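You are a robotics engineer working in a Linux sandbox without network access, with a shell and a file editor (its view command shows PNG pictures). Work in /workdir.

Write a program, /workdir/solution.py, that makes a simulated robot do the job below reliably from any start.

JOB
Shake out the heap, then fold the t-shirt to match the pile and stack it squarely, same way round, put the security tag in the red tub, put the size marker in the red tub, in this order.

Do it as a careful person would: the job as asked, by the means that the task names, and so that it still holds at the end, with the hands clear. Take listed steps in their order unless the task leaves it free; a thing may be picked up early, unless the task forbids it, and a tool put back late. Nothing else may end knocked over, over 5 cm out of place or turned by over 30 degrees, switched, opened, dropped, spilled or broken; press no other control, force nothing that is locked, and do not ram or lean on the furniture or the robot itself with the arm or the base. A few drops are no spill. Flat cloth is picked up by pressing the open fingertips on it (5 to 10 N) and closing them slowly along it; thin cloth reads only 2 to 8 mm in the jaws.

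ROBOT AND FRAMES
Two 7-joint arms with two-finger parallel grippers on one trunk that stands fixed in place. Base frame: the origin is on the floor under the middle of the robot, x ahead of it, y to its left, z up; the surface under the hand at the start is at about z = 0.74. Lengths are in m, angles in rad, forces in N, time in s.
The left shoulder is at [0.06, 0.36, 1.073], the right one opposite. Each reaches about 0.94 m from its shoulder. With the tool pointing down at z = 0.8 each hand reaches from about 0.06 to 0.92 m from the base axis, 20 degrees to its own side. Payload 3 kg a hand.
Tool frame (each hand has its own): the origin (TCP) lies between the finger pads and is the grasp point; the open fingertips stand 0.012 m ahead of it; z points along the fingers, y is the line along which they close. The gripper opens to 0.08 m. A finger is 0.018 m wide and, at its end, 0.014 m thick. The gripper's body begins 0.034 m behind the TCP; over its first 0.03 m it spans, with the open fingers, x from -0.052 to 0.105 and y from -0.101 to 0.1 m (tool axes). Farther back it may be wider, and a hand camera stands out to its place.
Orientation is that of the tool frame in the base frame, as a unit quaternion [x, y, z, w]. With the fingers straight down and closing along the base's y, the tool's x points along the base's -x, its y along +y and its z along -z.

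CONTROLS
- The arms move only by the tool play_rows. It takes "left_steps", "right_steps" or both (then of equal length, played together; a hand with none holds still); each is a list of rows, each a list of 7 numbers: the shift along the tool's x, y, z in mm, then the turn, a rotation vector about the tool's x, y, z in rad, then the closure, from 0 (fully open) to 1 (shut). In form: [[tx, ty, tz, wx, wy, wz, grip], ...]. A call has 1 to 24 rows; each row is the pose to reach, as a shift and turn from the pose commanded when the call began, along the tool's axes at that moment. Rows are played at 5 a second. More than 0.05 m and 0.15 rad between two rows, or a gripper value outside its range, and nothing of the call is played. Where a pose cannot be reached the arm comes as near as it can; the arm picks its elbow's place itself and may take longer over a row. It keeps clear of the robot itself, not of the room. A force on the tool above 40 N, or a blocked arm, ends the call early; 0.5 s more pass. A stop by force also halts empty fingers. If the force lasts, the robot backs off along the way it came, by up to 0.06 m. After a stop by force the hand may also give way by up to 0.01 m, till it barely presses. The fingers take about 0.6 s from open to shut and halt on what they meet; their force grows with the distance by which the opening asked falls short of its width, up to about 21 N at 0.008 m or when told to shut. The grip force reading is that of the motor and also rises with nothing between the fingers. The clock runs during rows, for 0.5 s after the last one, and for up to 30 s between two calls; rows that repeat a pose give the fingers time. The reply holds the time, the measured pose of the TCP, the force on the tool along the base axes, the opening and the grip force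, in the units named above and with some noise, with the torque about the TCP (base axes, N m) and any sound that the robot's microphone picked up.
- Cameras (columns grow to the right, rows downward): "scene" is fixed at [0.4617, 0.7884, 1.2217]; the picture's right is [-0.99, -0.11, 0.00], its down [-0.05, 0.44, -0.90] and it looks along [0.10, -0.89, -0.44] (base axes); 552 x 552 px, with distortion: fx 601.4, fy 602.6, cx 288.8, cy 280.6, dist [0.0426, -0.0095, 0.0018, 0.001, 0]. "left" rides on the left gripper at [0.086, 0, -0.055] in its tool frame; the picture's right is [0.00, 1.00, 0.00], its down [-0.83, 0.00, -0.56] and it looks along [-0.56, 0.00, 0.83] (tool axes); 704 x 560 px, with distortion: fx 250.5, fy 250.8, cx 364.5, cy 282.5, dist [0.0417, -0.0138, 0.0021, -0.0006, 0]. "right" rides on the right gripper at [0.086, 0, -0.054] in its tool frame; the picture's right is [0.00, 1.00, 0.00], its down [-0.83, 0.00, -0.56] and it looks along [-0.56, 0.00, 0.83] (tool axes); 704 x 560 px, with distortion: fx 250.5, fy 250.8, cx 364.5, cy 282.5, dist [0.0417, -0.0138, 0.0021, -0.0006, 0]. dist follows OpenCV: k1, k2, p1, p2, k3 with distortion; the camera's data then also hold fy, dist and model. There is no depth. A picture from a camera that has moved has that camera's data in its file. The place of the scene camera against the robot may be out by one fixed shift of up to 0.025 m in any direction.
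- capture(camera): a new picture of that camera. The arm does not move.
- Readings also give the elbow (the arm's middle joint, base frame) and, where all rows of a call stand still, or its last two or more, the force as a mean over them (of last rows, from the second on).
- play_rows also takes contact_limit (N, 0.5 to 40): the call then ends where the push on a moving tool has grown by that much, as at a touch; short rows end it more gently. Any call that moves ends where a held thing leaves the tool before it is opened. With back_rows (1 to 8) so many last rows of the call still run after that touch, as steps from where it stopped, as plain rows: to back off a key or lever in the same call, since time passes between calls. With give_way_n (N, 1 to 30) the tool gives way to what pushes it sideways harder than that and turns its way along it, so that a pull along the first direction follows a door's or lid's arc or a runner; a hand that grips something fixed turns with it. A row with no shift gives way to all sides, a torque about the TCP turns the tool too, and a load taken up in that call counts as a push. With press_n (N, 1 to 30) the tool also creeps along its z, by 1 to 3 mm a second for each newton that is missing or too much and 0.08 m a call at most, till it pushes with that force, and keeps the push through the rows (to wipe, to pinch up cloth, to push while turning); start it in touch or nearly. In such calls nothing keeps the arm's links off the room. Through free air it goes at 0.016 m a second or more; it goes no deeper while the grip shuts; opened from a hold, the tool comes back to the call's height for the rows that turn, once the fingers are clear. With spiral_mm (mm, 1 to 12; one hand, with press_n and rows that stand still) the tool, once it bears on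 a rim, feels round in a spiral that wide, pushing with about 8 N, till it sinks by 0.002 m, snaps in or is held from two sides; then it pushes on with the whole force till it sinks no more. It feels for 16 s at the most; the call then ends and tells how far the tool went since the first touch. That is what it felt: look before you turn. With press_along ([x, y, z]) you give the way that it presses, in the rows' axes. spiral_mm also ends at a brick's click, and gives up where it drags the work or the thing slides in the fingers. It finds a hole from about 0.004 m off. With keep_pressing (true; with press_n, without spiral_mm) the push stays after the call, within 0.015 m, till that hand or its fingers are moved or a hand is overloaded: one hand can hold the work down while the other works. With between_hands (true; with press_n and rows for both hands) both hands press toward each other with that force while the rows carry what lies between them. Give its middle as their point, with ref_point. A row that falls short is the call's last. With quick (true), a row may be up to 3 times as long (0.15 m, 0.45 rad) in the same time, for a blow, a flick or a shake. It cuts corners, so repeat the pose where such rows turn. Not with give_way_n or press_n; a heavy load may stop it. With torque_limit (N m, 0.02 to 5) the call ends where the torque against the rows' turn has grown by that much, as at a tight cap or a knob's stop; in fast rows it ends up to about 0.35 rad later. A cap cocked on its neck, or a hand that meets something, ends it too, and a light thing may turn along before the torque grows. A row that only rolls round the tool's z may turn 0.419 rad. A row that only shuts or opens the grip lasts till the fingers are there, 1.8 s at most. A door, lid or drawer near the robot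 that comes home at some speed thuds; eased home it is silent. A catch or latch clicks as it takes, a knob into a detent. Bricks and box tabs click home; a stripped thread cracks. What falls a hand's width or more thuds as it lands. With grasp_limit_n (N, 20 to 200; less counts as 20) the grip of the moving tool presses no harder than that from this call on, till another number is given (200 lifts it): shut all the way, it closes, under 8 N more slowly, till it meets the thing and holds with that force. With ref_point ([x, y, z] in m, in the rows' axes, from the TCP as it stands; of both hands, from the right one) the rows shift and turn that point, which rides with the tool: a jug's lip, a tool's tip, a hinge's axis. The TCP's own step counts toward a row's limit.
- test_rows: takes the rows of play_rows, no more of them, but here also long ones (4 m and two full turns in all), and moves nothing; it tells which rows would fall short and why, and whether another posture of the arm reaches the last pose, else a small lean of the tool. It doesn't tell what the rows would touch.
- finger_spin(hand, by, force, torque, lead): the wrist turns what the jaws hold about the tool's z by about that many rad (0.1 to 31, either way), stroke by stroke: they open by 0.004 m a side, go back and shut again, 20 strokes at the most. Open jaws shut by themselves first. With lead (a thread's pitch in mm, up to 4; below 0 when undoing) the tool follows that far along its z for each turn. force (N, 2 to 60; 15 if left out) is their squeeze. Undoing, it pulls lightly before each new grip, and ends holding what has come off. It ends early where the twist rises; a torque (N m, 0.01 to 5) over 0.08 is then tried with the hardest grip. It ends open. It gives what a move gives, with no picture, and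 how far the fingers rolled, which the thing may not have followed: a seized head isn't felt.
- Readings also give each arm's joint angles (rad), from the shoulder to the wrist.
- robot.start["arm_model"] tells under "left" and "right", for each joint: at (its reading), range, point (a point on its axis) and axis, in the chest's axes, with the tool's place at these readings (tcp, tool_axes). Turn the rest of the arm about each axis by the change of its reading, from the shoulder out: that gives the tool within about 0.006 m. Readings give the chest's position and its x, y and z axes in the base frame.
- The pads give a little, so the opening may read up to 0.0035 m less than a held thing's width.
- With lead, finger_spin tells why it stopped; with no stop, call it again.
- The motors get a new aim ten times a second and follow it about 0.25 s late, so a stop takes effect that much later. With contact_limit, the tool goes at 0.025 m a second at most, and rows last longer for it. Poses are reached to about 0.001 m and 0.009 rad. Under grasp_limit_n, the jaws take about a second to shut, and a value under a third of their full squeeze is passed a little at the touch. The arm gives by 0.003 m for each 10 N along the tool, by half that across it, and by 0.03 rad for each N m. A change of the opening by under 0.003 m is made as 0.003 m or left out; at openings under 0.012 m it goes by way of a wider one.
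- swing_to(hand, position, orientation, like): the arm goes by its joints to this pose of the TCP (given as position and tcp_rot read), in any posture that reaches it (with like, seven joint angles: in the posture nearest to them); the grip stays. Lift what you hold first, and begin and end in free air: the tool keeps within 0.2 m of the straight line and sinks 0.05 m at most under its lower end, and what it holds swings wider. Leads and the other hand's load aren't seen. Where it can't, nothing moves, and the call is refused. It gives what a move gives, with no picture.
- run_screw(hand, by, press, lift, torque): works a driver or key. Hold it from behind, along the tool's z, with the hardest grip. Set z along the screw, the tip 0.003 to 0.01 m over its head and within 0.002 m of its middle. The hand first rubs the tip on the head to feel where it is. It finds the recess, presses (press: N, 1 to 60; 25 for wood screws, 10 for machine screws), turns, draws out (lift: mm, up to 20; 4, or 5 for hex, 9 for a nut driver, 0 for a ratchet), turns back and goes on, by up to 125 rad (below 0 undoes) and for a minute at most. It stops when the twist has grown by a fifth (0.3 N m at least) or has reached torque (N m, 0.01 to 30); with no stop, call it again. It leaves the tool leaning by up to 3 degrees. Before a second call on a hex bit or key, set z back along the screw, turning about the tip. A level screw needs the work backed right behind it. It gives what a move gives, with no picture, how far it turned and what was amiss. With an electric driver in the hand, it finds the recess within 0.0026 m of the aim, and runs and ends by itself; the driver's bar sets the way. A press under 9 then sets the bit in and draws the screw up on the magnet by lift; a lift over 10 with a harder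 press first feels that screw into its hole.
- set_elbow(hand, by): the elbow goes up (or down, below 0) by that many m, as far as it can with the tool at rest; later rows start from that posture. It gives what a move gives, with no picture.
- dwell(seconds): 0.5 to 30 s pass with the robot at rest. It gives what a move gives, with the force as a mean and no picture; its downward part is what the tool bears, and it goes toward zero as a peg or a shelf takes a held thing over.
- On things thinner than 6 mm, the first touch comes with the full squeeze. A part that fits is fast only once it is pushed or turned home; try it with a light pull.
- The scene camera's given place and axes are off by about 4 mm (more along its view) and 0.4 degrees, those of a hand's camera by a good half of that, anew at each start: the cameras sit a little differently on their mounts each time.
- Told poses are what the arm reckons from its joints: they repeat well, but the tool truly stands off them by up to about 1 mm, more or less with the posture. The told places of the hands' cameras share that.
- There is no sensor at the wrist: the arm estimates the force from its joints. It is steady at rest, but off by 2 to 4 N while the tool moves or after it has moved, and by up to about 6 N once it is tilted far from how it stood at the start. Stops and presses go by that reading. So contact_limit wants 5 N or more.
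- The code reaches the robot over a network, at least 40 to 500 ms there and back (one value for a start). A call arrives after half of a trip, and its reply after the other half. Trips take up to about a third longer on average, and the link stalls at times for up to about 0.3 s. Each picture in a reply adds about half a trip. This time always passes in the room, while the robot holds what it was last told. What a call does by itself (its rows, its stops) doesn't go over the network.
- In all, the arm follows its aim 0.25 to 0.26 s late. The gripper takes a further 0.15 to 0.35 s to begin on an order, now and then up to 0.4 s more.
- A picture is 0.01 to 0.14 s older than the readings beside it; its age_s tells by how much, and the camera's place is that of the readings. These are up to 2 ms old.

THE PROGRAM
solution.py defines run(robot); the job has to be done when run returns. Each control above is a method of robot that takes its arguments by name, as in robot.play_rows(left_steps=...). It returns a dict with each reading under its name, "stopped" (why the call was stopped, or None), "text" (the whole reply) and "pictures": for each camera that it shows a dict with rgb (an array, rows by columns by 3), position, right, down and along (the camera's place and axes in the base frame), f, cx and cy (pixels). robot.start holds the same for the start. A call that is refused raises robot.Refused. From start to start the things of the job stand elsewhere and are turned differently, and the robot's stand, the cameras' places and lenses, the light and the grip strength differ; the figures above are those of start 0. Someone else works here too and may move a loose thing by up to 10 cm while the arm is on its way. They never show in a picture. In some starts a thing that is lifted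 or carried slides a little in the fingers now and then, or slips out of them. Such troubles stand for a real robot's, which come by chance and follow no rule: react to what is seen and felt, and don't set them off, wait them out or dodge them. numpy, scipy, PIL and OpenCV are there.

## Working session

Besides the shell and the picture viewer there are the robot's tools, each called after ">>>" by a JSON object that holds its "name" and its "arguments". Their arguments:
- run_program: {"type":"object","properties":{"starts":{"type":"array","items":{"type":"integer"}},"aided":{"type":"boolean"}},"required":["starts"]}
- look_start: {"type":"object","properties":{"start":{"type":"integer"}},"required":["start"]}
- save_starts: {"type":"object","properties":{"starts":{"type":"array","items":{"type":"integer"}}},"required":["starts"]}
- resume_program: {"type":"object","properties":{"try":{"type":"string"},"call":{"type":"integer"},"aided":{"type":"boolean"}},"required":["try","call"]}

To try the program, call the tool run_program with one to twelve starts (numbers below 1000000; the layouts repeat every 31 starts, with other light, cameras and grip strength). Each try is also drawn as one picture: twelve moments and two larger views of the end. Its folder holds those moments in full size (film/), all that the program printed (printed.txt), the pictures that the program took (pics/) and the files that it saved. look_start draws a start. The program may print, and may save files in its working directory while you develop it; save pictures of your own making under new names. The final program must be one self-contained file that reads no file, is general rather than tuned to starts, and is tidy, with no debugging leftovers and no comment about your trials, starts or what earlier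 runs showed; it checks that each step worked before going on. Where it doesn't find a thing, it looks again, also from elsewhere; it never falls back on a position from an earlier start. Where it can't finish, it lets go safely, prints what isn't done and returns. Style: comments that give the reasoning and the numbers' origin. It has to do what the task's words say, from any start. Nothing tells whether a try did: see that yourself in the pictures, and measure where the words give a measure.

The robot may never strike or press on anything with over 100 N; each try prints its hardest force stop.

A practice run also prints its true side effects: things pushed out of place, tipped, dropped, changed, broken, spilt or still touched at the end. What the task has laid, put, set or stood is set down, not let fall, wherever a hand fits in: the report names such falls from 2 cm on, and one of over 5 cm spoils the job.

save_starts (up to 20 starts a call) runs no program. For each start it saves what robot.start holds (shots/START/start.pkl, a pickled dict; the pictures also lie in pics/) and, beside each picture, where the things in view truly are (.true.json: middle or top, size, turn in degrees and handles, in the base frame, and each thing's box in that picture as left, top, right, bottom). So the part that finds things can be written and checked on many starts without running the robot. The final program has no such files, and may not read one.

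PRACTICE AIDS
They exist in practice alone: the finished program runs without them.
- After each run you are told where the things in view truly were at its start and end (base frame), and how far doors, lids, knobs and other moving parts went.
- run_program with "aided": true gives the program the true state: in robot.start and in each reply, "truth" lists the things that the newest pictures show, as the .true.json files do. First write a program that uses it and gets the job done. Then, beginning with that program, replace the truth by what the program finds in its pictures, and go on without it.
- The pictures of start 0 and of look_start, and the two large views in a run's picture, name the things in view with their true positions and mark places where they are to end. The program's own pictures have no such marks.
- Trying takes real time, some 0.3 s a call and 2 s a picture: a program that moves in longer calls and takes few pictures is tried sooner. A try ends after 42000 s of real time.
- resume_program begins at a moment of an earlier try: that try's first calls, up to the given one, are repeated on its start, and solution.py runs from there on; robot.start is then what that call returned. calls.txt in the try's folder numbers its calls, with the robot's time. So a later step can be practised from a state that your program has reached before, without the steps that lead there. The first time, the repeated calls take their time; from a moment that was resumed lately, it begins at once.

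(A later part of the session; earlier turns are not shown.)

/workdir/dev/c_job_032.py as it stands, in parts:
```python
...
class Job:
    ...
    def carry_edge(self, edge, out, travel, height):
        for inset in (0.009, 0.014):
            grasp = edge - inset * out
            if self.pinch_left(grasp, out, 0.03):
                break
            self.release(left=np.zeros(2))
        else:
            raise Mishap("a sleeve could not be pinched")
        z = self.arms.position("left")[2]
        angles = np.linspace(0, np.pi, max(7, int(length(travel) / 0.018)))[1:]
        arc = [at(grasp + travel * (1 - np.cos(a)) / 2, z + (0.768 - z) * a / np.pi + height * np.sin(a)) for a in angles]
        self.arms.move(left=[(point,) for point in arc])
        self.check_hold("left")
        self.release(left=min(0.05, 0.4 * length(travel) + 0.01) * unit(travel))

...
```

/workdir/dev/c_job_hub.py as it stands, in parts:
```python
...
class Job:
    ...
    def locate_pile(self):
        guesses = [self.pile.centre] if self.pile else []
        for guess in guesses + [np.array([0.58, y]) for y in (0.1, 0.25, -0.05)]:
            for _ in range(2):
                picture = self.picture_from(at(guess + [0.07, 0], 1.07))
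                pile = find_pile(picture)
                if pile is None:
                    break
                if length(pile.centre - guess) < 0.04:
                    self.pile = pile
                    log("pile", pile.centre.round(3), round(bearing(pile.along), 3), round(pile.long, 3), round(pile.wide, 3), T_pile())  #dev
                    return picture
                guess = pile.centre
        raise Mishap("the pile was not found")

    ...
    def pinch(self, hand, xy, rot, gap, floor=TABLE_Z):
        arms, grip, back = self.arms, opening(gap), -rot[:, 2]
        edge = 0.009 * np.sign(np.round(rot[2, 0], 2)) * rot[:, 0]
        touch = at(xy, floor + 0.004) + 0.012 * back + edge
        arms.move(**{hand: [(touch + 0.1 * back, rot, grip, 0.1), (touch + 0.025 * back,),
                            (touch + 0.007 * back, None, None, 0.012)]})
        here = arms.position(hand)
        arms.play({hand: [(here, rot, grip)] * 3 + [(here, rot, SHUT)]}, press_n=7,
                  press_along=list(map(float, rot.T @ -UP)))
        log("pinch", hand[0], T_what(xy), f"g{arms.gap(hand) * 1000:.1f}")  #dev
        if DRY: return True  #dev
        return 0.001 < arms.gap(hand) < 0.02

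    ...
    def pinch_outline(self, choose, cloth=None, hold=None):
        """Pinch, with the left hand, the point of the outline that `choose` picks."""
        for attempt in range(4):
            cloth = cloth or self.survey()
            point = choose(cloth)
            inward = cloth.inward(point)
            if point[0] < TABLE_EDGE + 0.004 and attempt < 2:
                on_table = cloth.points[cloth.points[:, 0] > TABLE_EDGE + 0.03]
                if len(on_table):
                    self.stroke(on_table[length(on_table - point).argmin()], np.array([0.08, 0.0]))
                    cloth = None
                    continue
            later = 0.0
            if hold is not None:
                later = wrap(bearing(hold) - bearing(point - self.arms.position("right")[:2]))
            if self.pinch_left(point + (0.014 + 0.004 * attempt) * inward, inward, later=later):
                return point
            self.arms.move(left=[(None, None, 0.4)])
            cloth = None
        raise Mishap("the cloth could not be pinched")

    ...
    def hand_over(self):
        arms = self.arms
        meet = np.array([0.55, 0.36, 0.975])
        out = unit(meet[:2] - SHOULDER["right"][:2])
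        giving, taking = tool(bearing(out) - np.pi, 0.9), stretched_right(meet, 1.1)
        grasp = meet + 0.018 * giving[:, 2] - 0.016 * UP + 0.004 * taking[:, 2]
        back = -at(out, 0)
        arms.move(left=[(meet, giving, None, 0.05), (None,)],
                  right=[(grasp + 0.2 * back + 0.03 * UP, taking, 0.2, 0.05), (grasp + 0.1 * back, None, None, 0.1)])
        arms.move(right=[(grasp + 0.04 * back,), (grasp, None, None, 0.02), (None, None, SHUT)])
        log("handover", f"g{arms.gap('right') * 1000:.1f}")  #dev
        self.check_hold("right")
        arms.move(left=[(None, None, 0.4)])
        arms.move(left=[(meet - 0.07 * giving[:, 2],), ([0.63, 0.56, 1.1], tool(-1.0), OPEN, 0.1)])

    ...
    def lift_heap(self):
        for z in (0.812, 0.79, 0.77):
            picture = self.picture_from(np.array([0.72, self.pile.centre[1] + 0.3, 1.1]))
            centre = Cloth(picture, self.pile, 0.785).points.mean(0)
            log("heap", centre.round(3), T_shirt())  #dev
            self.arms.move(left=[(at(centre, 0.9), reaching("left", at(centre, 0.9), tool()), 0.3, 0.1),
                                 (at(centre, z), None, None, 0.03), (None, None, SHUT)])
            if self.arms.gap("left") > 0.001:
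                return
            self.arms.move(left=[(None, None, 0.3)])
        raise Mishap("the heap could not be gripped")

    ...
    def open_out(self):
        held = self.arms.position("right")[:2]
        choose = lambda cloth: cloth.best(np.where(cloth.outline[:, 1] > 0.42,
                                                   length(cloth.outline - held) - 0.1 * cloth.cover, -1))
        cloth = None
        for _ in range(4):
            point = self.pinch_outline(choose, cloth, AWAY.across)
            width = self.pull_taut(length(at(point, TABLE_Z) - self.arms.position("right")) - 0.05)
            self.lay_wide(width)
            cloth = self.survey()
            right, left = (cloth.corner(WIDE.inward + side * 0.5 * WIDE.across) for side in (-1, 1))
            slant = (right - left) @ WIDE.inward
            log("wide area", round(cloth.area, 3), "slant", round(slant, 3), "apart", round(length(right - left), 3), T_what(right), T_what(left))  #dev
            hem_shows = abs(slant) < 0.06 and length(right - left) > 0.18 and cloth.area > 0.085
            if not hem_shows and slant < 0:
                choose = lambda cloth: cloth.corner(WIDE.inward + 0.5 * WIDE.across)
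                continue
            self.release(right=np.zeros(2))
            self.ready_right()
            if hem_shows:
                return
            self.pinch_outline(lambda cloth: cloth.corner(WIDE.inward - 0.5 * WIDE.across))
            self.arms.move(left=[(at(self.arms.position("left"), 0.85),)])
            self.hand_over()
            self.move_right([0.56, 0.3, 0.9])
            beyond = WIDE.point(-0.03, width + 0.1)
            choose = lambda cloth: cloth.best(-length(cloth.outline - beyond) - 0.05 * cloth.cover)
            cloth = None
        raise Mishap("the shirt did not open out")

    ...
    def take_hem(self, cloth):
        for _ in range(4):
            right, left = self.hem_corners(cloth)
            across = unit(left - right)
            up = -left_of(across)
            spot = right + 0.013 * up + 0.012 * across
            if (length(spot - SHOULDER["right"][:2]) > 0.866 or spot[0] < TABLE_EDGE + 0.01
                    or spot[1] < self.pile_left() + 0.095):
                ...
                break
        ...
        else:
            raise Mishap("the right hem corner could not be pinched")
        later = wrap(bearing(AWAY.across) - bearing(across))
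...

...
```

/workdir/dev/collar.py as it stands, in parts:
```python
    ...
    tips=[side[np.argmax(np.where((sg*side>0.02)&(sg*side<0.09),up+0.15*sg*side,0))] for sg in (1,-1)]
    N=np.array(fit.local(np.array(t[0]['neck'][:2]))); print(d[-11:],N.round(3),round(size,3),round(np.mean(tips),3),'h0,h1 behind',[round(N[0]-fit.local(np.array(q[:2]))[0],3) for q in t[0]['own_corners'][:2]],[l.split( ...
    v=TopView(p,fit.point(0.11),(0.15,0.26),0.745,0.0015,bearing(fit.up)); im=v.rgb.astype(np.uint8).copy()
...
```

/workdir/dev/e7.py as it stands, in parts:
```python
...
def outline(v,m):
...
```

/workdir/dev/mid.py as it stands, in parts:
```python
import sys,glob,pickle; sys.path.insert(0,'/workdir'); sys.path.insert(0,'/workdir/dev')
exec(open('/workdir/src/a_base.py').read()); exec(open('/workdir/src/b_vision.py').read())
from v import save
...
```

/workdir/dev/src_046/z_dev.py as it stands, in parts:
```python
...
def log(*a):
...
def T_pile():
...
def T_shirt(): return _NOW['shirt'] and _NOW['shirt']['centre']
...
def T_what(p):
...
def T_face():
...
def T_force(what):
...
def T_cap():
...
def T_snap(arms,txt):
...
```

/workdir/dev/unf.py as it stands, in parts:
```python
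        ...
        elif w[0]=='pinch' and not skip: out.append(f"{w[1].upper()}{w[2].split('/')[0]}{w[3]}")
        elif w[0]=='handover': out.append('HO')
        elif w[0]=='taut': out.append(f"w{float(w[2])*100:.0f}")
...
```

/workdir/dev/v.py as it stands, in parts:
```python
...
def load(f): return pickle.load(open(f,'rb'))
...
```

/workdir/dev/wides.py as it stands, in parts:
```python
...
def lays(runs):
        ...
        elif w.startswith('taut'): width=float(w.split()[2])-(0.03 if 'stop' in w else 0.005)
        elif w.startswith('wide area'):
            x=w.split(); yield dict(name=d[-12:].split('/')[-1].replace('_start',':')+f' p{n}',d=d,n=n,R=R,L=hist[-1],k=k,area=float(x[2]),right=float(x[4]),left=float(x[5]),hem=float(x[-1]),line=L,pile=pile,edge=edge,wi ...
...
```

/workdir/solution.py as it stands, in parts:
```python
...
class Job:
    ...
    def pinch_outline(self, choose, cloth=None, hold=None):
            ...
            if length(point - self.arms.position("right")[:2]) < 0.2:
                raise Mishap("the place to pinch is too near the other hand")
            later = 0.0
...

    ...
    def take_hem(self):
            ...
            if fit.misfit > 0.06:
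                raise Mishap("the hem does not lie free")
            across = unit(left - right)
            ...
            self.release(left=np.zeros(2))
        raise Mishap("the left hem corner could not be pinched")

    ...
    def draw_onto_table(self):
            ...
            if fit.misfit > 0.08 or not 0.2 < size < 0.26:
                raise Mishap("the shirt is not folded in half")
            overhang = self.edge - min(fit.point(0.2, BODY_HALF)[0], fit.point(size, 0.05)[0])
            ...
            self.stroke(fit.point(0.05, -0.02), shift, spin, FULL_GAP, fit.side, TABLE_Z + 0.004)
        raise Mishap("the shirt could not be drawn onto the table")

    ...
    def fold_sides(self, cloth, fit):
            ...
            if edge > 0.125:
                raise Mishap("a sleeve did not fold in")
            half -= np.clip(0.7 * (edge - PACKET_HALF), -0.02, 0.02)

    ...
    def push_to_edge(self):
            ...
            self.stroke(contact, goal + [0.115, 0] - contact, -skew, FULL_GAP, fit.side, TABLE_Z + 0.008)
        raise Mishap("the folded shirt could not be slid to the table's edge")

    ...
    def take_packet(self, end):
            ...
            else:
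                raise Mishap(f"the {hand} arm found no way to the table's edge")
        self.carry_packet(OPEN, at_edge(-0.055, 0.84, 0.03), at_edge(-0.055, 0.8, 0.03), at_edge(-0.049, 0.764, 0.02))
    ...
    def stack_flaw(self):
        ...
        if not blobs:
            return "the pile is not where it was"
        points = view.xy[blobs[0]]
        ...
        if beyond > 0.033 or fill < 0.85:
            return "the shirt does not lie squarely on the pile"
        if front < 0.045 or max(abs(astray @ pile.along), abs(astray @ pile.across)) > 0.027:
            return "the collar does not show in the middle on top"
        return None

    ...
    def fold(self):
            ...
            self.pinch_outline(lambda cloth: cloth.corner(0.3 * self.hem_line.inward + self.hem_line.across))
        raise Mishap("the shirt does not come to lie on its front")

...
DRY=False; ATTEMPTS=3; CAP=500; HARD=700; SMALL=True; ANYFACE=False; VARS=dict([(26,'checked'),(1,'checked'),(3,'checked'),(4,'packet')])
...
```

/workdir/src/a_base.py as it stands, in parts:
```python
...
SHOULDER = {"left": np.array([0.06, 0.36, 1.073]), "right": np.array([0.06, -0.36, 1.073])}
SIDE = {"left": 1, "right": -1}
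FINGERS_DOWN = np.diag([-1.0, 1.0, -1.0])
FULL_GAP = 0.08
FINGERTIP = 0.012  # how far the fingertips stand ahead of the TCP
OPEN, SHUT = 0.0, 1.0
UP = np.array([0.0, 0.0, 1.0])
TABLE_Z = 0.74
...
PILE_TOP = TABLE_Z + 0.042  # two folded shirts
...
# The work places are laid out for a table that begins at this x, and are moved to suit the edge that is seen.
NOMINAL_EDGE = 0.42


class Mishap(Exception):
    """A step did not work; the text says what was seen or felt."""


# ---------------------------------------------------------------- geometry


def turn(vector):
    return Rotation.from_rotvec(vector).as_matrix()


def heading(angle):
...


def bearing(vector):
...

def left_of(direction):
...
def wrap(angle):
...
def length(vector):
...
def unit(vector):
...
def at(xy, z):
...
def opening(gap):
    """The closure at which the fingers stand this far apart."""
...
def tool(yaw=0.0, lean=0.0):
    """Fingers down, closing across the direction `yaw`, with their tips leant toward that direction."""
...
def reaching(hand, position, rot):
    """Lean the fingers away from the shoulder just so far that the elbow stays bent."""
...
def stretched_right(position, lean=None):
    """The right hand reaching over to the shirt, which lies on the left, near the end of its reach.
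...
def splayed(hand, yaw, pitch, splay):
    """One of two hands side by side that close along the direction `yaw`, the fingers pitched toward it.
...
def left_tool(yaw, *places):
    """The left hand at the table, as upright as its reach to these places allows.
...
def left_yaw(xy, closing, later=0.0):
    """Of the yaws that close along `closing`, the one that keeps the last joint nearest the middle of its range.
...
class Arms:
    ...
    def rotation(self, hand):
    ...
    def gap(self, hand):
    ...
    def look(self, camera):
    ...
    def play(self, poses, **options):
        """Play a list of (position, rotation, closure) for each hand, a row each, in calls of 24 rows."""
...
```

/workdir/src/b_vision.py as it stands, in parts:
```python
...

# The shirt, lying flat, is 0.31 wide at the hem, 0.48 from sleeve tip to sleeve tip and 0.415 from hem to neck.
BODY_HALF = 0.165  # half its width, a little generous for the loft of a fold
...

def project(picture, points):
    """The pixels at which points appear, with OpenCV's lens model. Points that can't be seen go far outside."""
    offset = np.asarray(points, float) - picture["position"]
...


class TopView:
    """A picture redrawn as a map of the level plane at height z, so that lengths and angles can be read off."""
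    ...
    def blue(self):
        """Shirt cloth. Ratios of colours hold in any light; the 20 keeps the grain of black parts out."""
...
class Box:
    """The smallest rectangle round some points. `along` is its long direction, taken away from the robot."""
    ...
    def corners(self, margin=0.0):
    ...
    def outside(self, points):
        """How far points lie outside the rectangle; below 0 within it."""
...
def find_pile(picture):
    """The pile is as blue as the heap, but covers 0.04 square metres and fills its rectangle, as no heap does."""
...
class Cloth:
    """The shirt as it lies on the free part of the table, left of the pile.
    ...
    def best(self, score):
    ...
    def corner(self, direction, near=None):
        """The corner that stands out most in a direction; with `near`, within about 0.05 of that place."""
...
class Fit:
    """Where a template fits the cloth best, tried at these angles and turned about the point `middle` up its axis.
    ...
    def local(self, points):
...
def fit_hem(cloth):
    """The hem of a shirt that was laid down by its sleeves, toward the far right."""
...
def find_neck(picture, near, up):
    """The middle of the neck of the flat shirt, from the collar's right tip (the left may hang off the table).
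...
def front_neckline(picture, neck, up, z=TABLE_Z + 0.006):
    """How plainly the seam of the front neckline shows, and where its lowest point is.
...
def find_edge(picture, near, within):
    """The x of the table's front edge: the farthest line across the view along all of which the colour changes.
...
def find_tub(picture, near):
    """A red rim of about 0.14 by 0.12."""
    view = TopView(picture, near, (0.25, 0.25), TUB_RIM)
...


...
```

```bash
cd /workdir && cat dev/pilemove.py; python3 dev/pilemove.py 044,046; python3 dev/skew.py 046; cat dev/skew.py
```

```text
import sys,glob,re; sys.path.insert(0,'/workdir/dev'); sys.path.insert(0,'/workdir')
from seq import *
for run in sys.argv[1].split(','):
  for d in sorted(glob.glob(f'/workdir/runs/{run}_start*'),key=lambda d:int(d.split('start')[1])):
    st=d.split('start')[1]; out=''; last=None; word=''; seen=''
    L=[l.split('] ',1)[-1].split() for l in open(d+'/log.txt') if l.startswith('[')]
    for i,w in enumerate(L):
        if w[0]=='picture':
            t=[t for t in load(glob.glob(f'{d}/p{int(w[1]):02d}_*.pkl')[0])['truth'] if t['name']=='folded blue t-shirt' and t['centre'][2]>0.76]
            tag=w[1]+(L[i+1][0] if i+1<len(L) else '')
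            if t:
                now=np.array([*np.array(t[0]['centre'][:2])*1000,t[0]['yaw']])
                if last is not None and abs(now-last).max()>1.5: out+=f' {seen}..{tag}:{(now-last).round()}'
                last=now; seen=tag
    print(f'{run}:{st}',out,'last',seen)
044:125  last 21stack
044:127  last 25packet
044:128  last 23stack
044:129  last 21stack
044:130  last 22stack
044:133  last 23stack
044:135  last 22stack
044:136  last 22stack
044:137  last 20laid
044:138  last 24end
044:142  last 22stack
044:143  last 22stack
046:147  53hang..54laid:[9. 0. 0.] 54laid..55wiped:[2. 0. 1.] last 64place
046:149  last 38seams
046:150  20hang..21laid:[6. 0. 2.] 52hang..53laid:[ 8. -1.  2.] last 59pinch
046:151  31hang..32laid:[ 8.  1. -1.] 32laid..33wiped:[2. 1. 0.] last 37pinch
046:152  19hang..20laid:[6. 0. 2.] last 36
046:154  35hang..36laid:[ 5.  1. -1.] last 45pick
046:156  19hang..20laid:[ 7. -1.  2.] 49hang..50laid:[8. 0. 2.] last 63pick
046:157  33hang..34laid:[10.  0.  1.] last 50
046:158  last 36stack
046:159  50hang..51laid:[5. 0. 1.] last 67
046:168  21hang..22laid:[7. 1. 0.] last 41pinch
046:174  20hang..21laid:[8. 0. 1.] last 37
046:147 seen  1.1 true side/fold  0.3/-3.5 scoop -0.4/-1.6 push 14 g 4.4,5.1 again-l again-r | laid -2.3/-2.8 | end -0.5/ 1.3 pile seen -3.1 true -4.0
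046:147 seen -1.1 true side/fold  0.0/-0.7 scoop -1.4/-0.7 push 10 g 9.9,8.9 | laid -0.5/ 0.5 | end  2.3/ 0.5 pile seen -3.0 true -4.0
046:149 seen  1.1 true side/fold  2.2/-0.4 scoop  1.8/ 0.0 push 9 g 5.1,6.2 again-l | laid -5.8/-3.0 | end -7.8/-7.5 pile seen 2.4 true 2.0
046:150 seen  0.0 true side/fold -0.1/-1.2 scoop  0.3/-0.8 push 10 g 6.5,8.3 | laid  4.5/ 3.8 | end  7.8/ 6.4 pile seen 1.3 true 1.0
046:150 seen  1.1 true side/fold -0.1/-1.7 scoop  2.5/ 1.3 push 12 g 4.0,7.9 again-l | laid  3.4/-4.3 | end  1.9/-4.1 pile seen 2.8 true 1.0
046:151 seen  1.1 true side/fold  0.6/ 0.6 scoop -2.2/ 0.9 push 10 g 8.4,7.3 | laid -2.0/-2.5 | end -2.2/-5.8 pile seen 8.1 true 8.0
046:152 seen -1.1 true side/fold -0.4/-0.3 scoop  1.7/ 2.1 push 12 g 7.8,4.5 again-r | laid -0.9/ 1.3 | end -1.4/ 2.0 pile seen 3.7 true 3.0
046:154 seen  1.1 true side/fold  1.7/-1.2 scoop -2.9/-4.8 push 5 g 9.6,6.7 | laid  1.1/-1.6 | end  1.8/ 1.0 pile seen 1.3 true 2.0
046:156 seen  0.0 true side/fold -0.3/ 0.3 scoop -0.2/ 2.2 push 8 g 6.8,8.4 | laid  2.8/-2.2 | end -1.5/-2.2 pile seen -4.5 true -6.0
046:156 seen  1.1 true side/fold -1.0/-1.3 scoop  0.8/ 1.3 push 7 g 6.4,5.8 | laid -1.6/-1.1 | end -2.6/-1.6 pile seen -2.9 true -6.0
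046:157 seen  1.1 true side/fold -0.8/-1.8 scoop -1.3/-0.4 push 11 g 7.5,7.2 | laid -0.7/ 0.1 | end  1.3/ 0.4 pile seen 2.5 true 2.0
046:158 seen  2.3 true side/fold  2.1/ 4.5 scoop  1.4/ 3.5 push 4 g 6.3,8.4 | laid  0.6/-1.4 | end  0.7/-1.4 pile seen 10.8 true 11.0
046:159 seen -1.1 true side/fold -0.7/-0.7 scoop -2.6/-1.1 push 8 g 3.2,8.0 again-l | laid  1.6/ 3.1 | end  2.5/ 3.1 pile seen 2.5 true 2.0
046:168 seen  2.3 true side/fold  1.4/ 0.3 scoop  1.3/ 2.8 push 10 g 6.3,8.4 | laid  0.1/-2.4 | end -6.4/-7.8 pile seen 6.1 true 6.0
046:174 seen -1.1 true side/fold -1.3/-0.4 scoop  1.7/ 2.2 push 19 g 8.0,5.0 again-r | laid  1.5/ 1.0 | end  0.4/ 1.3 pile seen 0.0 true 0.0
import sys,glob,re; sys.path.insert(0,'/workdir/dev'); sys.path.insert(0,'/workdir')
from seq import *
def ang(t):
    K=np.array(t['corners'])[:,:2]; o=np.argsort(K[:,0]); N=K[o[:2]]; F=K[o[2:]]; N=N[np.argsort(N[:,1])]; F=F[np.argsort(F[:,1])]
    return np.degrees([S.bearing((F-N).sum(0)),S.bearing(F[1]-F[0])-np.pi/2,S.bearing(N[1]-N[0])-np.pi/2]),F.mean(0),N.mean(0)
for run in sys.argv[1].split(','):
  for d in sorted(glob.glob(f'/workdir/runs/{run}_start*'),key=lambda d:int(d.split('start')[1])):
    st=d.split('start')[1]; P=pile_truth(st); out=''
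    def T(n): return [t for t in load(glob.glob(f'{d}/p{n:02d}_*.pkl')[0])['truth'] if t['name']=='blue t-shirt'][0]
    for l in open(d+'/log.txt'):
        if not l.startswith('['): continue
        w=l.split('] ',1)[-1].split()
        if w[0]=='picture': n=int(w[1])
        elif w[0]=='pile': yaw=np.degrees(float(l.split(']')[2].split()[0]))
        elif w[0]=='packet' and w[1]!='gaps': sk=np.degrees(float(w[3])); n0=n
        elif w[0]=='packet':
            a,F0,_=ang(T(n0)); b,F1,_=ang(T(n)); out=f'{run}:{st} seen {sk:4.1f} true side/fold {a[0]:4.1f}/{a[1]:4.1f} scoop {b[0]:4.1f}/{b[1]:4.1f} push {(F1-F0)[0]*1000:.0f} g {float(w[2])*1000:.1f},{float(w[3])*1000:.1f}'
        elif w[0]=='again': out+=' again-'+w[1][0]
        elif w[0] in('laid','end'):
            a,_,_=ang(T(n)); out+=f' | {w[0]} {a[0]-yaw:4.1f}/{a[2]-yaw:4.1f}'
            if w[0]=='end': print(out,f'pile seen {yaw:.1f} true {np.degrees(P[2]):.1f}')
```

```bash
cd /workdir && tail -12 runs/046_start154/log.txt; tail -14 runs/046_start154/moves.txt | cut -c1-400; grep -h "pick\|place\|^.*gap 0" runs/04[46]_*/log.txt runs/035*/log.txt | cut -c1-170 | head -70; ls runs/046_start154
```

```text
[ 547.9s c254 r6395] picture 40 scene open 0.26 top 0.817
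[ 547.9s c254 r6395] end {'own_corners': [[0.65, 0.118, 0.784], [0.642, 0.058, 0.789], [0.572, 0.119, 0.796], [0.583, 0.155, 0.782]], 'neck': [0.676, 0.112, 0.785], 'corners': [[0.46, 0.161, 0.807], [0.466, 0.008, 0.8], [0.677, 0.018, 0.797], [0.682, 0.174, 0.798]], 'top_z': 0.817}
[ 547.9s c254 r6395] flaw None
[ 549.6s c256 r6397] picture 41 right open 0.26 top 0.817
[ 550.9s c258 r6399] picture 42 right open 0.26 top 0.817
[ 553.1s c260 r6401] picture 43 right open 0.26 top 0.817
[ 555.1s c262 r6403] picture 44 right open 0.26 top 0.817
[ 556.6s c264 r6405] picture 45 right open 0.26 top 0.817
[ 556.6s c264 r6405] pick security tag [ 0.463 -0.204] ([0.465, -0.202, 0.749], -20.0) room 0.007 yaw -0.37 0 0.044
[ 561.5s c266 r6408] STOP stopped in row 4 (right hand): the force on the tool passed its limit at 77 N (the readings are from after the
[ 561.5s c266 r6408] MISHAP stopped in row 4 (right hand): the force on the tool passed its limit at 77 N (the readings are from after the stop); the commanded pose is now the measured one
[ 564.4s c267 r6410] STOP stopped in row 11 (right hand): the force on the tool passed its limit at 69 N (the readings are from after th
263 556.6 {'quick': True} | r n3 [0.5051, -0.1614, 0.9305] gap 0.0355 F [0.9, 1.0, 1.2] q [0.344, 0.038, 0.077, 2.429, -0.005, 0.67, -0.377]
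265 559.3 {'quick': True} | r n8 [0.462, -0.2034, 0.7958] gap 0.0444 F [-0.6, 0.4, 1.0] q [0.344, 0.281, 0.023, 2.604, -0.026, 0.257, 0.761]
266 561.5 {} | r n4 [0.4634, -0.2041, 0.7571] gap 0.0149 F [0.8, -1.2, 0.8] q [0.354, 0.41, 0.009, 2.569, -0.035, 0.166, 0.766]
      ['stops so far: 1, the hardest at 77 N', 'stopped in row 4 (right hand): the force on the tool passed its limit at 77 N (the readings are from after the stop); the commanded pose is now the measured one']
267 564.4 {} | r n11 [0.4639, -0.2027, 0.7701] gap 0.0005 F [-0.3, -0.3, 0.3] q [0.351, 0.368, 0.014, 2.58, -0.038, 0.197, 0.77]
      ['stops so far: 2, the hardest at 77 N', 'stopped in row 11 (right hand): the force on the tool passed its limit at 69 N (the readings are from after the stop); the commanded pose is now the measured one']
268 565.9 {} | l n1 [0.599, 0.6006, 1.1484] gap 0.0797 F [0.0, 4.5, -0.7] q [-0.271, 0.253, -0.133, 1.506, -0.066, 1.613, -0.398] | r n1 [0.4638, -0.2026, 0.7697] gap 0.0401 F [-0.8, -0.6, 0.2] q [0.351, 0.37, 0.014, 2.578, -0.038, 0.197, 0.77]
      ['stops so far: 2, the hardest at 77 N']
269 568.6 {} | l n7 [0.6087, 0.6005, 1.187] gap 0.0797 F [0.7, 3.3, 0.1] q [-0.271, 0.298, -0.133, 1.342, -0.061, 1.731, -0.403] | r n7 [0.4647, -0.2013, 0.9503] gap 0.0401 F [-0.5, -0.5, 1.9] q [0.337, -0.143, 0.038, 2.583, 0.003, 0.705, 0.74]
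      ['stops so far: 2, the hardest at 77 N']
270 570.1 {'hand': 'right'} | r n0 [0.4507, -0.2806, 1.0499] gap 0.0401 F [0.4, -1.1, 1.7] q [0.236, -0.433, -0.035, 2.573, -0.01, 0.998, 0.211]
      ['stops so far: 2, the hardest at 77 N']
271 572.3 {'hand': 'left'} | l n0 [0.6, 0.4009, 1.1196] gap 0.0797 F [-0.3, 3.8, -0.9] q [-0.07, 0.106, 0.0, 1.768, -0.019, 1.513, -0.063]
      ['stops so far: 2, the hardest at 77 N']
[ 690.5s c332 r6921] pick security tag [ 0.532 -0.298] ([0.529, -0.294, 0.749], -143.0) room 0.006 yaw 0.34 0 0.044
[ 694.8s c334 r6923] gap 0.0163
[ 697.1s c336 r6926] place [ 0.626 -0.192  0.765] tub [ 0.639 -0.194] 0.129 0.109 ([0.641, -0.194, 0.762], -96.0) room 0.03 1.47
    self.set_in_tub(name, tub, self.pick(finder, name, thing))
[ 264.8s c118 r2305] pick security tag [ 0.518 -0.173] ([0.517, -0.164, 0.749], -152.0) room 0.012 yaw 0.2 0 0.044
[ 269.8s c120 r2308] gap 0.018
[ 272.2s c122 r2312] place [ 0.644 -0.137  0.765] tub [ 0.658 -0.134] 0.131 0.111 ([0.659, -0.13, 0.762], -79.0) room 0.03 1.77
[ 288.6s c135 r2328] pick size marker [ 0.601 -0.231] ([0.602, -0.228, 0.75], -113.0) room 0.006 yaw 1.17 0 0.043
[ 293.7s c137 r2331] gap 0.0195
[ 296.2s c139 r2335] place [ 0.685 -0.128  0.765] tub [ 0.657 -0.134] 0.132 0.111 ([0.659, -0.13, 0.762], -79.0) room 0.025 3.34
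[ 556.6s c264 r6405] pick security tag [ 0.463 -0.204] ([0.465, -0.202, 0.749], -20.0) room 0.007 yaw -0.37 0 0.044
[ 671.3s c291 r6699] pick security tag [ 0.483 -0.105] ([0.482, -0.1, 0.749], -159.0) room 0.006 yaw 1.63 0 0.069
[ 676.8s c293 r6702] gap 0.0502
[ 679.4s c295 r6705] place [ 0.654 -0.147  0.765] tub [ 0.654 -0.165] 0.128 0.108 ([0.653, -0.163, 0.762], -90.0) room 0.03 1.57
[ 695.6s c308 r6717] pick size marker [ 0.545 -0.14 ] ([0.545, -0.14, 0.75], 71.0) room 0.006 yaw 2.82 0 0.043
[ 701.5s c310 r6721] gap 0.0192
    self.set_in_tub(name, tub, self.pick(finder, name, thing))
[ 564.9s c234 r6307] pick security tag [ 0.469 -0.22 ] ([0.466, -0.219, 0.751], -52.0) room 0.006 yaw 2.23 0 0.039
[ 570.7s c236 r6310] gap 0.017
[ 574.0s c238 r6314] place [ 0.615 -0.2    0.765] tub [ 0.629 -0.204] 0.127 0.108 ([0.627, -0.203, 0.762], -103.0) room 0.03 2.91
[ 593.1s c251 r6331] pick size marker [ 0.477 -0.137] ([0.475, -0.136, 0.75], -128.0) room 0.004 yaw 0.9 0.2 0.043
[ 598.1s c253 r6334] gap 0.0192
[ 600.6s c255 r6338] place [ 0.656 -0.21   0.769] tub [ 0.629 -0.204] 0.128 0.108 ([0.627, -0.203, 0.762], -103.0) room 0.028 2.91
[ 624.5s c298 r6421] pick security tag [ 0.518 -0.012] ([0.517, -0.007, 0.751], -64.0) room -0.021 yaw 2.03 0.2 0.04
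[ 629.4s c300 r6424] gap 0.0172
[ 632.2s c302 r6428] place [ 0.573 -0.129  0.769] tub [ 0.578 -0.142] 0.129 0.11 ([0.577, -0.137, 0.762], -158.0) room 0.03 3.53
[ 650.5s c315 r6446] pick size marker [ 0.468 -0.001] ([0.467, 0.004, 0.75], -133.0) room -0.008 yaw 0.79 0.35 0.043
[ 655.1s c317 r6449] gap 0.0193
[ 658.1s c319 r6453] place [ 0.589 -0.168  0.772] tub [ 0.578 -0.142] 0.129 0.11 ([0.577, -0.137, 0.762], -158.0) room 0.03 1.96
[ 267.5s c129 r2607] pick security tag [ 0.462 -0.077] ([0.46, -0.074, 0.749], -141.0) room 0.005 yaw 0.67 0.2 0.044
[ 272.0s c131 r2610] gap 0.0112
[ 274.2s c133 r2613] place [ 0.583 -0.136  0.769] tub [ 0.597 -0.134] 0.13 0.11 ([0.595, -0.131, 0.762], -83.0) room 0.03 3.26
[ 290.0s c146 r2628] pick size marker [ 0.493 -0.173] ([0.49, -0.17, 0.75], -12.0) room 0.006 yaw 6.04 0 0.043
[ 295.1s c148 r2631] gap 0.0192
[ 297.8s c150 r2635] place [ 0.609 -0.114  0.765] tub [ 0.597 -0.134] 0.13 0.11 ([0.595, -0.131, 0.762], -83.0) room 0.025 1.69
[  56.0s c35 r79] pick security tag [ 0.597 -0.21 ] ([0.596, -0.206, 0.749], -172.0) room -0.021 yaw 1.57 0 0.07
[  61.3s c37 r87] gap 0.0501
[  63.6s c39 r92] place [ 0.625 -0.304  0.765] tub [ 0.626 -0.322] 0.131 0.109 ([0.626, -0.321, 0.762], 93.0) room 0.011 4.77
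[  78.8s c52 r118] pick size marker [ 0.482 -0.254] ([0.482, -0.253, 0.75], -22.0) room 0.006 yaw 1.19 0 0.042
[  83.1s c54 r124] gap 0.0193
[  85.2s c56 r129] place [ 0.613 -0.341  0.765] tub [ 0.626 -0.322] 0.13 0.109 ([0.626, -0.321, 0.762], 93.0) room 0.013 4.77
[  54.3s c35 r82] pick security tag [ 0.486 -0.075] ([0.481, -0.073, 0.749], -60.0) room 0.006 yaw 1.78 0 0.044
[  59.6s c37 r89] gap 0.0172
[  62.3s c39 r98] place [ 0.615 -0.151  0.765] tub [ 0.623 -0.14 ] 0.129 0.111 ([0.623, -0.135, 0.762], 142.0) room 0.018 0.91
[  75.5s c52 r122] pick size marker [ 0.589 -0.002] ([0.589, 0.002, 0.75], -143.0) room -0.025 yaw 5.36 -0.3 0.043
[  81.5s c54 r130] gap 0.0191
[  84.8s c56 r139] place [ 0.641 -0.118  0.771] tub [ 0.623 -0.14 ] 0.129 0.111 ([0.624, -0.135, 0.762], 142.0) room 0.006 0.91
[  61.0s c39 r90] pick security tag [ 0.534 -0.301] ([0.529, -0.294, 0.749], -143.0) room 0.006 yaw 0.33 0 0.045
[  65.7s c41 r97] gap 0.0113
[  68.2s c43 r103] place [ 0.629 -0.195  0.765] tub [ 0.643 -0.196] 0.129 0.109 ([0.641, -0.194, 0.762], -96.0) room 0.016 1.47
[  81.4s c56 r126] pick size marker [ 0.533 -0.236] ([0.531, -0.234, 0.75], 10.0) room 0.006 yaw 3.32 0 0.043
[  87.9s c58 r134] gap 0.0193
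[  91.8s c60 r143] place [ 0.668 -0.217  0.765] tub [ 0.642 -0.196] 0.129 0.109 ([0.641, -0.194, 0.762], -96.0) room -0.002 3.04
[  63.8s c33 r90] pick security tag [ 0.478 -0.035] ([0.478, -0.032, 0.749], 176.0) room -0.005 yaw 1.5 0 0.07
[  69.3s c35 r97] gap 0.0494
[  71.9s c37 r104] place [ 0.63  -0.128  0.765] tub [ 0.638 -0.144] 0.129 0.11 ([0.639, -0.142, 0.762], -66.0) room 0.011 1.99
[  90.2s c50 r135] pick size marker [ 0.517 -0.127] ([0.518, -0.125, 0.75], 57.0) room 0.006 yaw 2.55 0 0.043
[  97.1s c52 r145] gap 0.0195
[ 100.6s c54 r154] place [ 0.633 -0.167  0.765] tub [ 0.638 -0.145] 0.129 0.11 ([0.639, -0.142, 0.762], -66.0) room 0.007 1.99
[  53.9s c34 r84] pick security tag [ 0.521 -0.096] ([0.518, -0.095, 0.749], -92.0) room 0.006 yaw 1.54 0 0.043
[  58.9s c36 r90] gap 0.0114
[  62.1s c38 r98] place [0.635 0.009 0.765] tub [0.649 0.009] 0.128 0.11 ([0.647, 0.01, 0.762], -88.0) room 0.015 1.57
[  75.3s c51 r123] pick size marker [ 0.55  -0.037] ([0.548, -0.036, 0.75], -142.0) room 0.006 yaw 0.67 0 0.042
[  79.6s c53 r128] gap 0.0195
[  82.0s c55 r134] place [0.677 0.008 0.765] tub [0.649 0.008] 0.128 0.11 ([0.647, 0.01, 0.762], -88.0) room 0.01 3.14
[  71.3s c35 r101] pick security tag [ 0.519 -0.006] ([0.517, -0.007, 0.751], -64.0) room -0.029 yaw 2.05 0.25 0.039
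[  77.7s c37 r109] gap 0.0173
[  80.9s c39 r117] place [ 0.574 -0.122  0.77 ] tub [ 0.579 -0.135] 0.125 0.107 ([0.577, -0.137, 0.762], -158.0) room 0.018 1.97
[ 102.3s c52 r150] pick size marker [0.47  0.005] ([0.467, 0.004, 0.75], -133.0) room -0.023 yaw 3.93 -0.3 0.042
[ 110.6s c54 r160] gap 0.0201
calls.txt
film
film.png
log.txt
moves.txt
p01_left.pkl
p02_left.pkl
p03_left.pkl
p04_left.pkl
p05_left.pkl
p06_left.pkl
p07_left.pkl
p08_left.pkl
p09_left.pkl
p10_left.pkl
p11_left.pkl
p12_left.pkl
p13_left.pkl
p14_left.pkl
p15_left.pkl
p16_left.pkl
p17_scene.pkl
p18_right.pkl
p19_left.pkl
p20_left.pkl
p21_left.pkl
p22_left.pkl
p23_left.pkl
p24_scene.pkl
p25_right.pkl
p26_left.pkl
p27_left.pkl
p28_left.pkl
p29_left.pkl
p30_left.pkl
p31_left.pkl
p32_left.pkl
p33_left.pkl
p34_left.pkl
p35_scene.pkl
p36_scene.pkl
p37_scene.pkl
p38_left.pkl
p39_left.pkl
p40_scene.pkl
p41_right.pkl
p42_right.pkl
p43_right.pkl
p44_right.pkl
p45_right.pkl
pics
printed.txt
solution.py
t0.txt
```

```bash
cd /workdir && cat > src/c_job.py <<'EOF'


# ---------------------------------------------------------------- the work place


def swung(point, angle):
    """A point turned about the right shoulder, so that it stays as far within that arm's reach."""
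    pivot = SHOULDER["right"][:2]
    return pivot + turn(angle * UP)[:2, :2] @ (np.array(point) - pivot)


class Line:
    """A track for two hands that hold the shirt side by side.

    The right hand's runs from `far` inward to the table's edge, between the pile and the limit of its reach.
    `drift` bends the tracks to the left; `skew` turns the pair at the near end, till it is parallel to the edge.
    """

    def __init__(self, far, direction, swing, drift=0.0, skew=0.0):
        self.far = swung(far, swing)
        self.inward = heading(direction + swing)
        self.across = left_of(-self.inward)
        self.drift, self.skew = drift, skew

    def point(self, run, width=0.0):
        between = heading(bearing(self.across) + np.interp(run, (0.22, 0.43), (0, self.skew)))
        return self.far + run * (self.inward + self.drift * self.across) + width * between


class Table:
    """Where the pile and the table's edge are, and the looks and single moves that the steps are made of."""

    def __init__(self, arms):
        self.arms = arms
        self.pile = None
        self.left_turn = 0.0  # the left hand's yaw at which the cloth runs untwisted to the right hand
        self.set_edge(NOMINAL_EDGE)

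    def set_edge(self, edge):
        """Lay out the work places. They lie about 0.72 left of the right shoulder and swing with the edge."""
        self.edge = edge
        swing = -max(edge - NOMINAL_EDGE - 0.005, 0) / 0.72
        self.station = swung([0.445, 0.40], swing)  # where the right hand can pinch, clear of the pile
        self.wide_line = Line([0.665, 0.24], 2.741, swing, drift=0.08)
        self.hem_line = Line([0.70, 0.25], 2.678, swing / 2, skew=0.3)
        self.fold_line = Line([0.70, 0.25], 2.678, swing / 2, drift=-0.04)

    def picture_from(self, position):
        """A picture from the left hand, leant back so that its camera, which looks 0.6 askew, sees more below."""
        position, here = np.array(position), self.arms.position("left")
        rise = [(at(here, 0.85),)] if here[2] < 0.85 else []
        self.arms.move(left=rise + [(position, reaching("left", position, tool(0, -0.25)), OPEN, 0.1)])
        return self.arms.look("left")

    def survey(self, y=0.55):
        """The shirt on the table; if it isn't seen, look again from farther left."""
        try:
            return Cloth(self.picture_from([0.66, y, 1.12]), self.pile, self.edge)
        except Mishap:
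            return Cloth(self.picture_from([0.58, y + 0.2, 1.15]), self.pile, self.edge)

    def locate_pile(self):
        """Measure the pile from right above, where an error in its height does no harm."""
        guesses = [self.pile.centre] if self.pile else []
        for guess in guesses + [np.array([0.58, y]) for y in (0.1, 0.25, -0.05)]:
            for _ in range(2):
                pile = find_pile(self.picture_from(at(guess + [0.07, 0], 1.07)))
                if pile is None:
                    break
                if length(pile.centre - guess) < 0.04:
                    self.pile = pile
                    log("pile", pile.centre.round(3), round(bearing(pile.along), 3), round(pile.long, 3), round(pile.wide, 3), T_pile())  #dev
                    return
                guess = pile.centre
        raise Mishap("the pile was not found")

    def locate_edge(self):
        self.set_edge(find_edge(self.picture_from([0.56, 0.3, 1.05]), NOMINAL_EDGE + 0.02, 0.06))
        log("edge", self.edge)  #dev

    def pile_left(self):
        return self.pile.corners()[:, 1].max()

    # Postures drift over long series of rows, so the arms go back to known ones by their joints.

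    def park_right(self):
        self.arms.swing("right", [0.45, -0.28, 1.05], FINGERS_DOWN, [0, 0, 0, 2.2, 0, 0.95, 0])

    def ready_right(self, angle=0.65):
        position = at(SHOULDER["right"][:2] + 0.66 * heading(angle), 0.99)
        self.arms.swing("right", position, stretched_right(position, 0.6), [angle - 0.1, 0.6, 0, 1.8, -0.3, 0.3, -2.7])

    def home_left(self, y=0.4):
        self.arms.swing("left", [0.6, y, 1.12], tool(0, -0.25), [-0.05, 0.4, 0, 1.4, 0, 1.6, -0.05])

    def move_right(self, position, pace=0.03):
        position = np.array(position)
        self.arms.move(right=[(position, stretched_right(position), None, pace)])

    def holds(self, hand):
        """Shut on nothing, the jaws read 0.0005 at most."""
        if DRY: return self.arms.grip[hand] == SHUT  #dev
        return self.arms.grip[hand] == SHUT and self.arms.gap(hand) > 0.0009

    def check_hold(self, *hands):
        for hand in hands:
            if not self.holds(hand):
                raise Mishap(f"the shirt is not in the {hand} hand")

    def press(self, hand, poses):
        """Play poses while bearing down on the cloth with 7 N, the middle of the range for a pinch."""
        self.arms.play({hand: poses}, press_n=7, press_along=list(map(float, poses[0][1].T @ -UP)))

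    def pinch(self, hand, xy, rot, gap, floor=TABLE_Z):
        """Set the fingertips on flat cloth `gap` apart and close them; tells whether they took it."""
        arms, grip, back = self.arms, opening(gap), -rot[:, 2]
        lower_edge = 0.009 * np.sign(np.round(rot[2, 0], 2)) * rot[:, 0]  # leaning fingers touch with an edge
        touch = at(xy, floor + 0.004) + FINGERTIP * back + lower_edge
        arms.move(**{hand: [(touch + 0.1 * back, rot, grip, 0.1), (touch + 0.025 * back,),
                            (touch + 0.003 * back, None, None, 0.012)]})
        here = arms.position(hand)
        self.press(hand, [(here, rot, grip)] * 4 + [(here, rot, SHUT)])
        log("pinch", hand[0], T_what(xy), f"g{arms.gap(hand) * 1000:.1f}")  #dev
        return self.holds(hand) and arms.gap(hand) < 0.02

    def pinch_left(self, xy, closing, gap=0.04, later=0.0, travel=(0, 0)):
        """Pinch in a posture from which the hand can then turn by `later` and move by `travel`."""
        yaw = left_yaw(xy, closing, later)
        self.left_turn = yaw + later
        return self.pinch("left", xy, left_tool(yaw, at(xy, 0.755), at(xy + travel, 0.768)), gap)

    def right_can_pinch(self, xy):
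        """The place must be at the far end of that arm's reach, on the table, with the gripper's body off the pile."""
        body = xy + np.array([[0.072, -0.08], [0.0, -0.045]])
        return (0.79 < length(xy - SHOULDER["right"][:2]) < 0.866 and length(xy - self.station) < 0.12
                and xy[0] > self.edge + 0.008 and self.pile.outside(body).min() > 0.012)

    def pinch_right(self, xy, gap):
        lean = np.interp(length(xy - SHOULDER["right"][:2]), (0.8, 0.86), (0.3, 0.6))
        return self.pinch("right", xy, stretched_right(at(xy, 0), lean), gap)

    def pinch_outline(self, choose, cloth=None, paired=False):
        """Pinch, with the left hand, the point of the outline that `choose` picks; after a miss, look again.

        With `paired` the right hand holds the shirt too, and the two are going to lift it side by side.
        """
        for attempt in range(4):
            cloth = cloth or self.survey()
            point = choose(cloth)
            on_table = cloth.points[cloth.points[:, 0] > self.edge + 0.03]
            if point[0] < self.edge + 0.004 and attempt < 2 and len(on_table):
                # It hangs over the edge, where there is nothing to press on: draw it up first.
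                self.stroke(on_table[length(on_table - point).argmin()], np.array([0.08, 0.0]))
            else:
                from_right = point - self.arms.position("right")[:2]
                if length(from_right) < 0.2:
                    raise Mishap("the place to pinch is too near the other hand")
                later = wrap(bearing(self.hem_line.across) - bearing(from_right)) if paired else 0.0
                inward = cloth.inward(point)
                if self.pinch_left(point + (0.014 + 0.004 * attempt) * inward, inward, later=later):
                    return point
                self.arms.move(left=[(None, None, AJAR)])
            cloth = None
        raise Mishap("the cloth could not be pinched")

    def stroke(self, xy, shift, spin=0.0, gap=0.03, closing=None, floor=TABLE_Z):
        """Slide cloth over the table, and turn it by `spin`, under the left hand's open fingertips."""
        arms, grip = self.arms, opening(gap)
        yaw = left_yaw(xy, left_of(shift) if closing is None else closing, spin)
        rot = left_tool(yaw, at(xy, 0.755), at(xy + shift, 0.755))
        arms.move(left=[(at(xy, 0.85), rot, grip, 0.1), (at(xy, floor + 0.035),),
                        (at(xy, floor + 0.019), None, None, 0.012)])
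        z = arms.position("left")[2]
        # Three still rows let the push build up before the slide begins.
        shares = [0] * 3 + list(np.linspace(0, 1, int(max(length(shift) / 0.015, abs(spin) / 0.05)) + 2)) + [1]
        self.press("left", [(at(xy + k * shift, z), turn(k * spin * UP) @ rot, grip) for k in shares])
        log("stroke", xy.round(2), shift.round(2), round(spin, 2))  #dev

    def release(self, **wipes):
        """Open a little, move the fingers on by `wipes` to lay the pinched tuft flat, and lift them off."""
        arms = self.arms
        arms.move(**{hand: [(None, None, opening(0.0225))] for hand in wipes})
        ends = {hand: arms.position(hand) + at(wipe, 0) for hand, wipe in wipes.items()}
        arms.move(**{hand: [(end, None, None, 0.012), (end - 0.09 * arms.rotation(hand)[:, 2],)]
                     for hand, end in ends.items()})

    def shake(self, xy, drop):
        """Lift cloth that hangs `drop` long from the left hand clear of the table, and jerk it down and up twice."""
        top = at(xy, TABLE_Z + drop + 0.04)
        rot = reaching("left", top + 0.02 * UP, tool(-0.6))
        here = self.arms.position("left")
        self.arms.move(left=[(at(here, max(here[2], 0.9)), None, None, 0.05), (top, rot, None, 0.08)])
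        jerks = (-0.1, -0.1, 0.02, 0.02, -0.1, -0.1, 0, 0, 0, 0)
        self.arms.play({"left": [(top + dz * UP, rot, SHUT) for dz in jerks]}, quick=True)
        self.check_hold("left")

    def shake_and_trail(self, drop=LONGEST_HANG):
        """Shake the shirt and lay it down drawn out, away from the pile. Returns where the held end lies.

        What hung lowest is then the other end, and lies free to be pinched alone.
        """
        start = np.array([0.56, min(self.pile_left() + 0.06, 0.3)])
        way = unit(np.array([0.1, 1.0]))
        self.shake(start, drop)
        end = at(start + (drop + 0.07) * way, 0.77)
        self.arms.move(left=[(at(start + 0.11 * way, TABLE_Z + drop - 0.02),),
                             (end - at(0.03 * way, 0), reaching("left", end, tool(-0.6)), None, 0.06), (end,),
                             (None, None, AJAR)])
        return end[:2]

    def release_right(self):
        """Open the right hand just above the laid shirt and draw it back over the pile."""
        arms = self.arms
        arms.move(right=[(None, None, AJAR)])
        here = arms.position("right")
        back = here - 0.05 * arms.rotation("right")[:, 2]
        clear = at(here[:2] - 0.13 * unit((here - SHOULDER["right"])[:2]), 0.95)
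        arms.move(right=[(back, None, None, 0.03), (clear, stretched_right(clear, 0.25), None, 0.07)])
        self.ready_right()

    def withdraw(self):
        """From any state, bring both hands up and clear; a shirt that is still held is laid on the table."""
        arms = self.arms
        holder = next((hand for hand in SIDE if self.holds(hand)), None)
        arms.move(**{hand: [(None, None, min(arms.grip[hand], 0.5))] for hand in SIDE if hand != holder})
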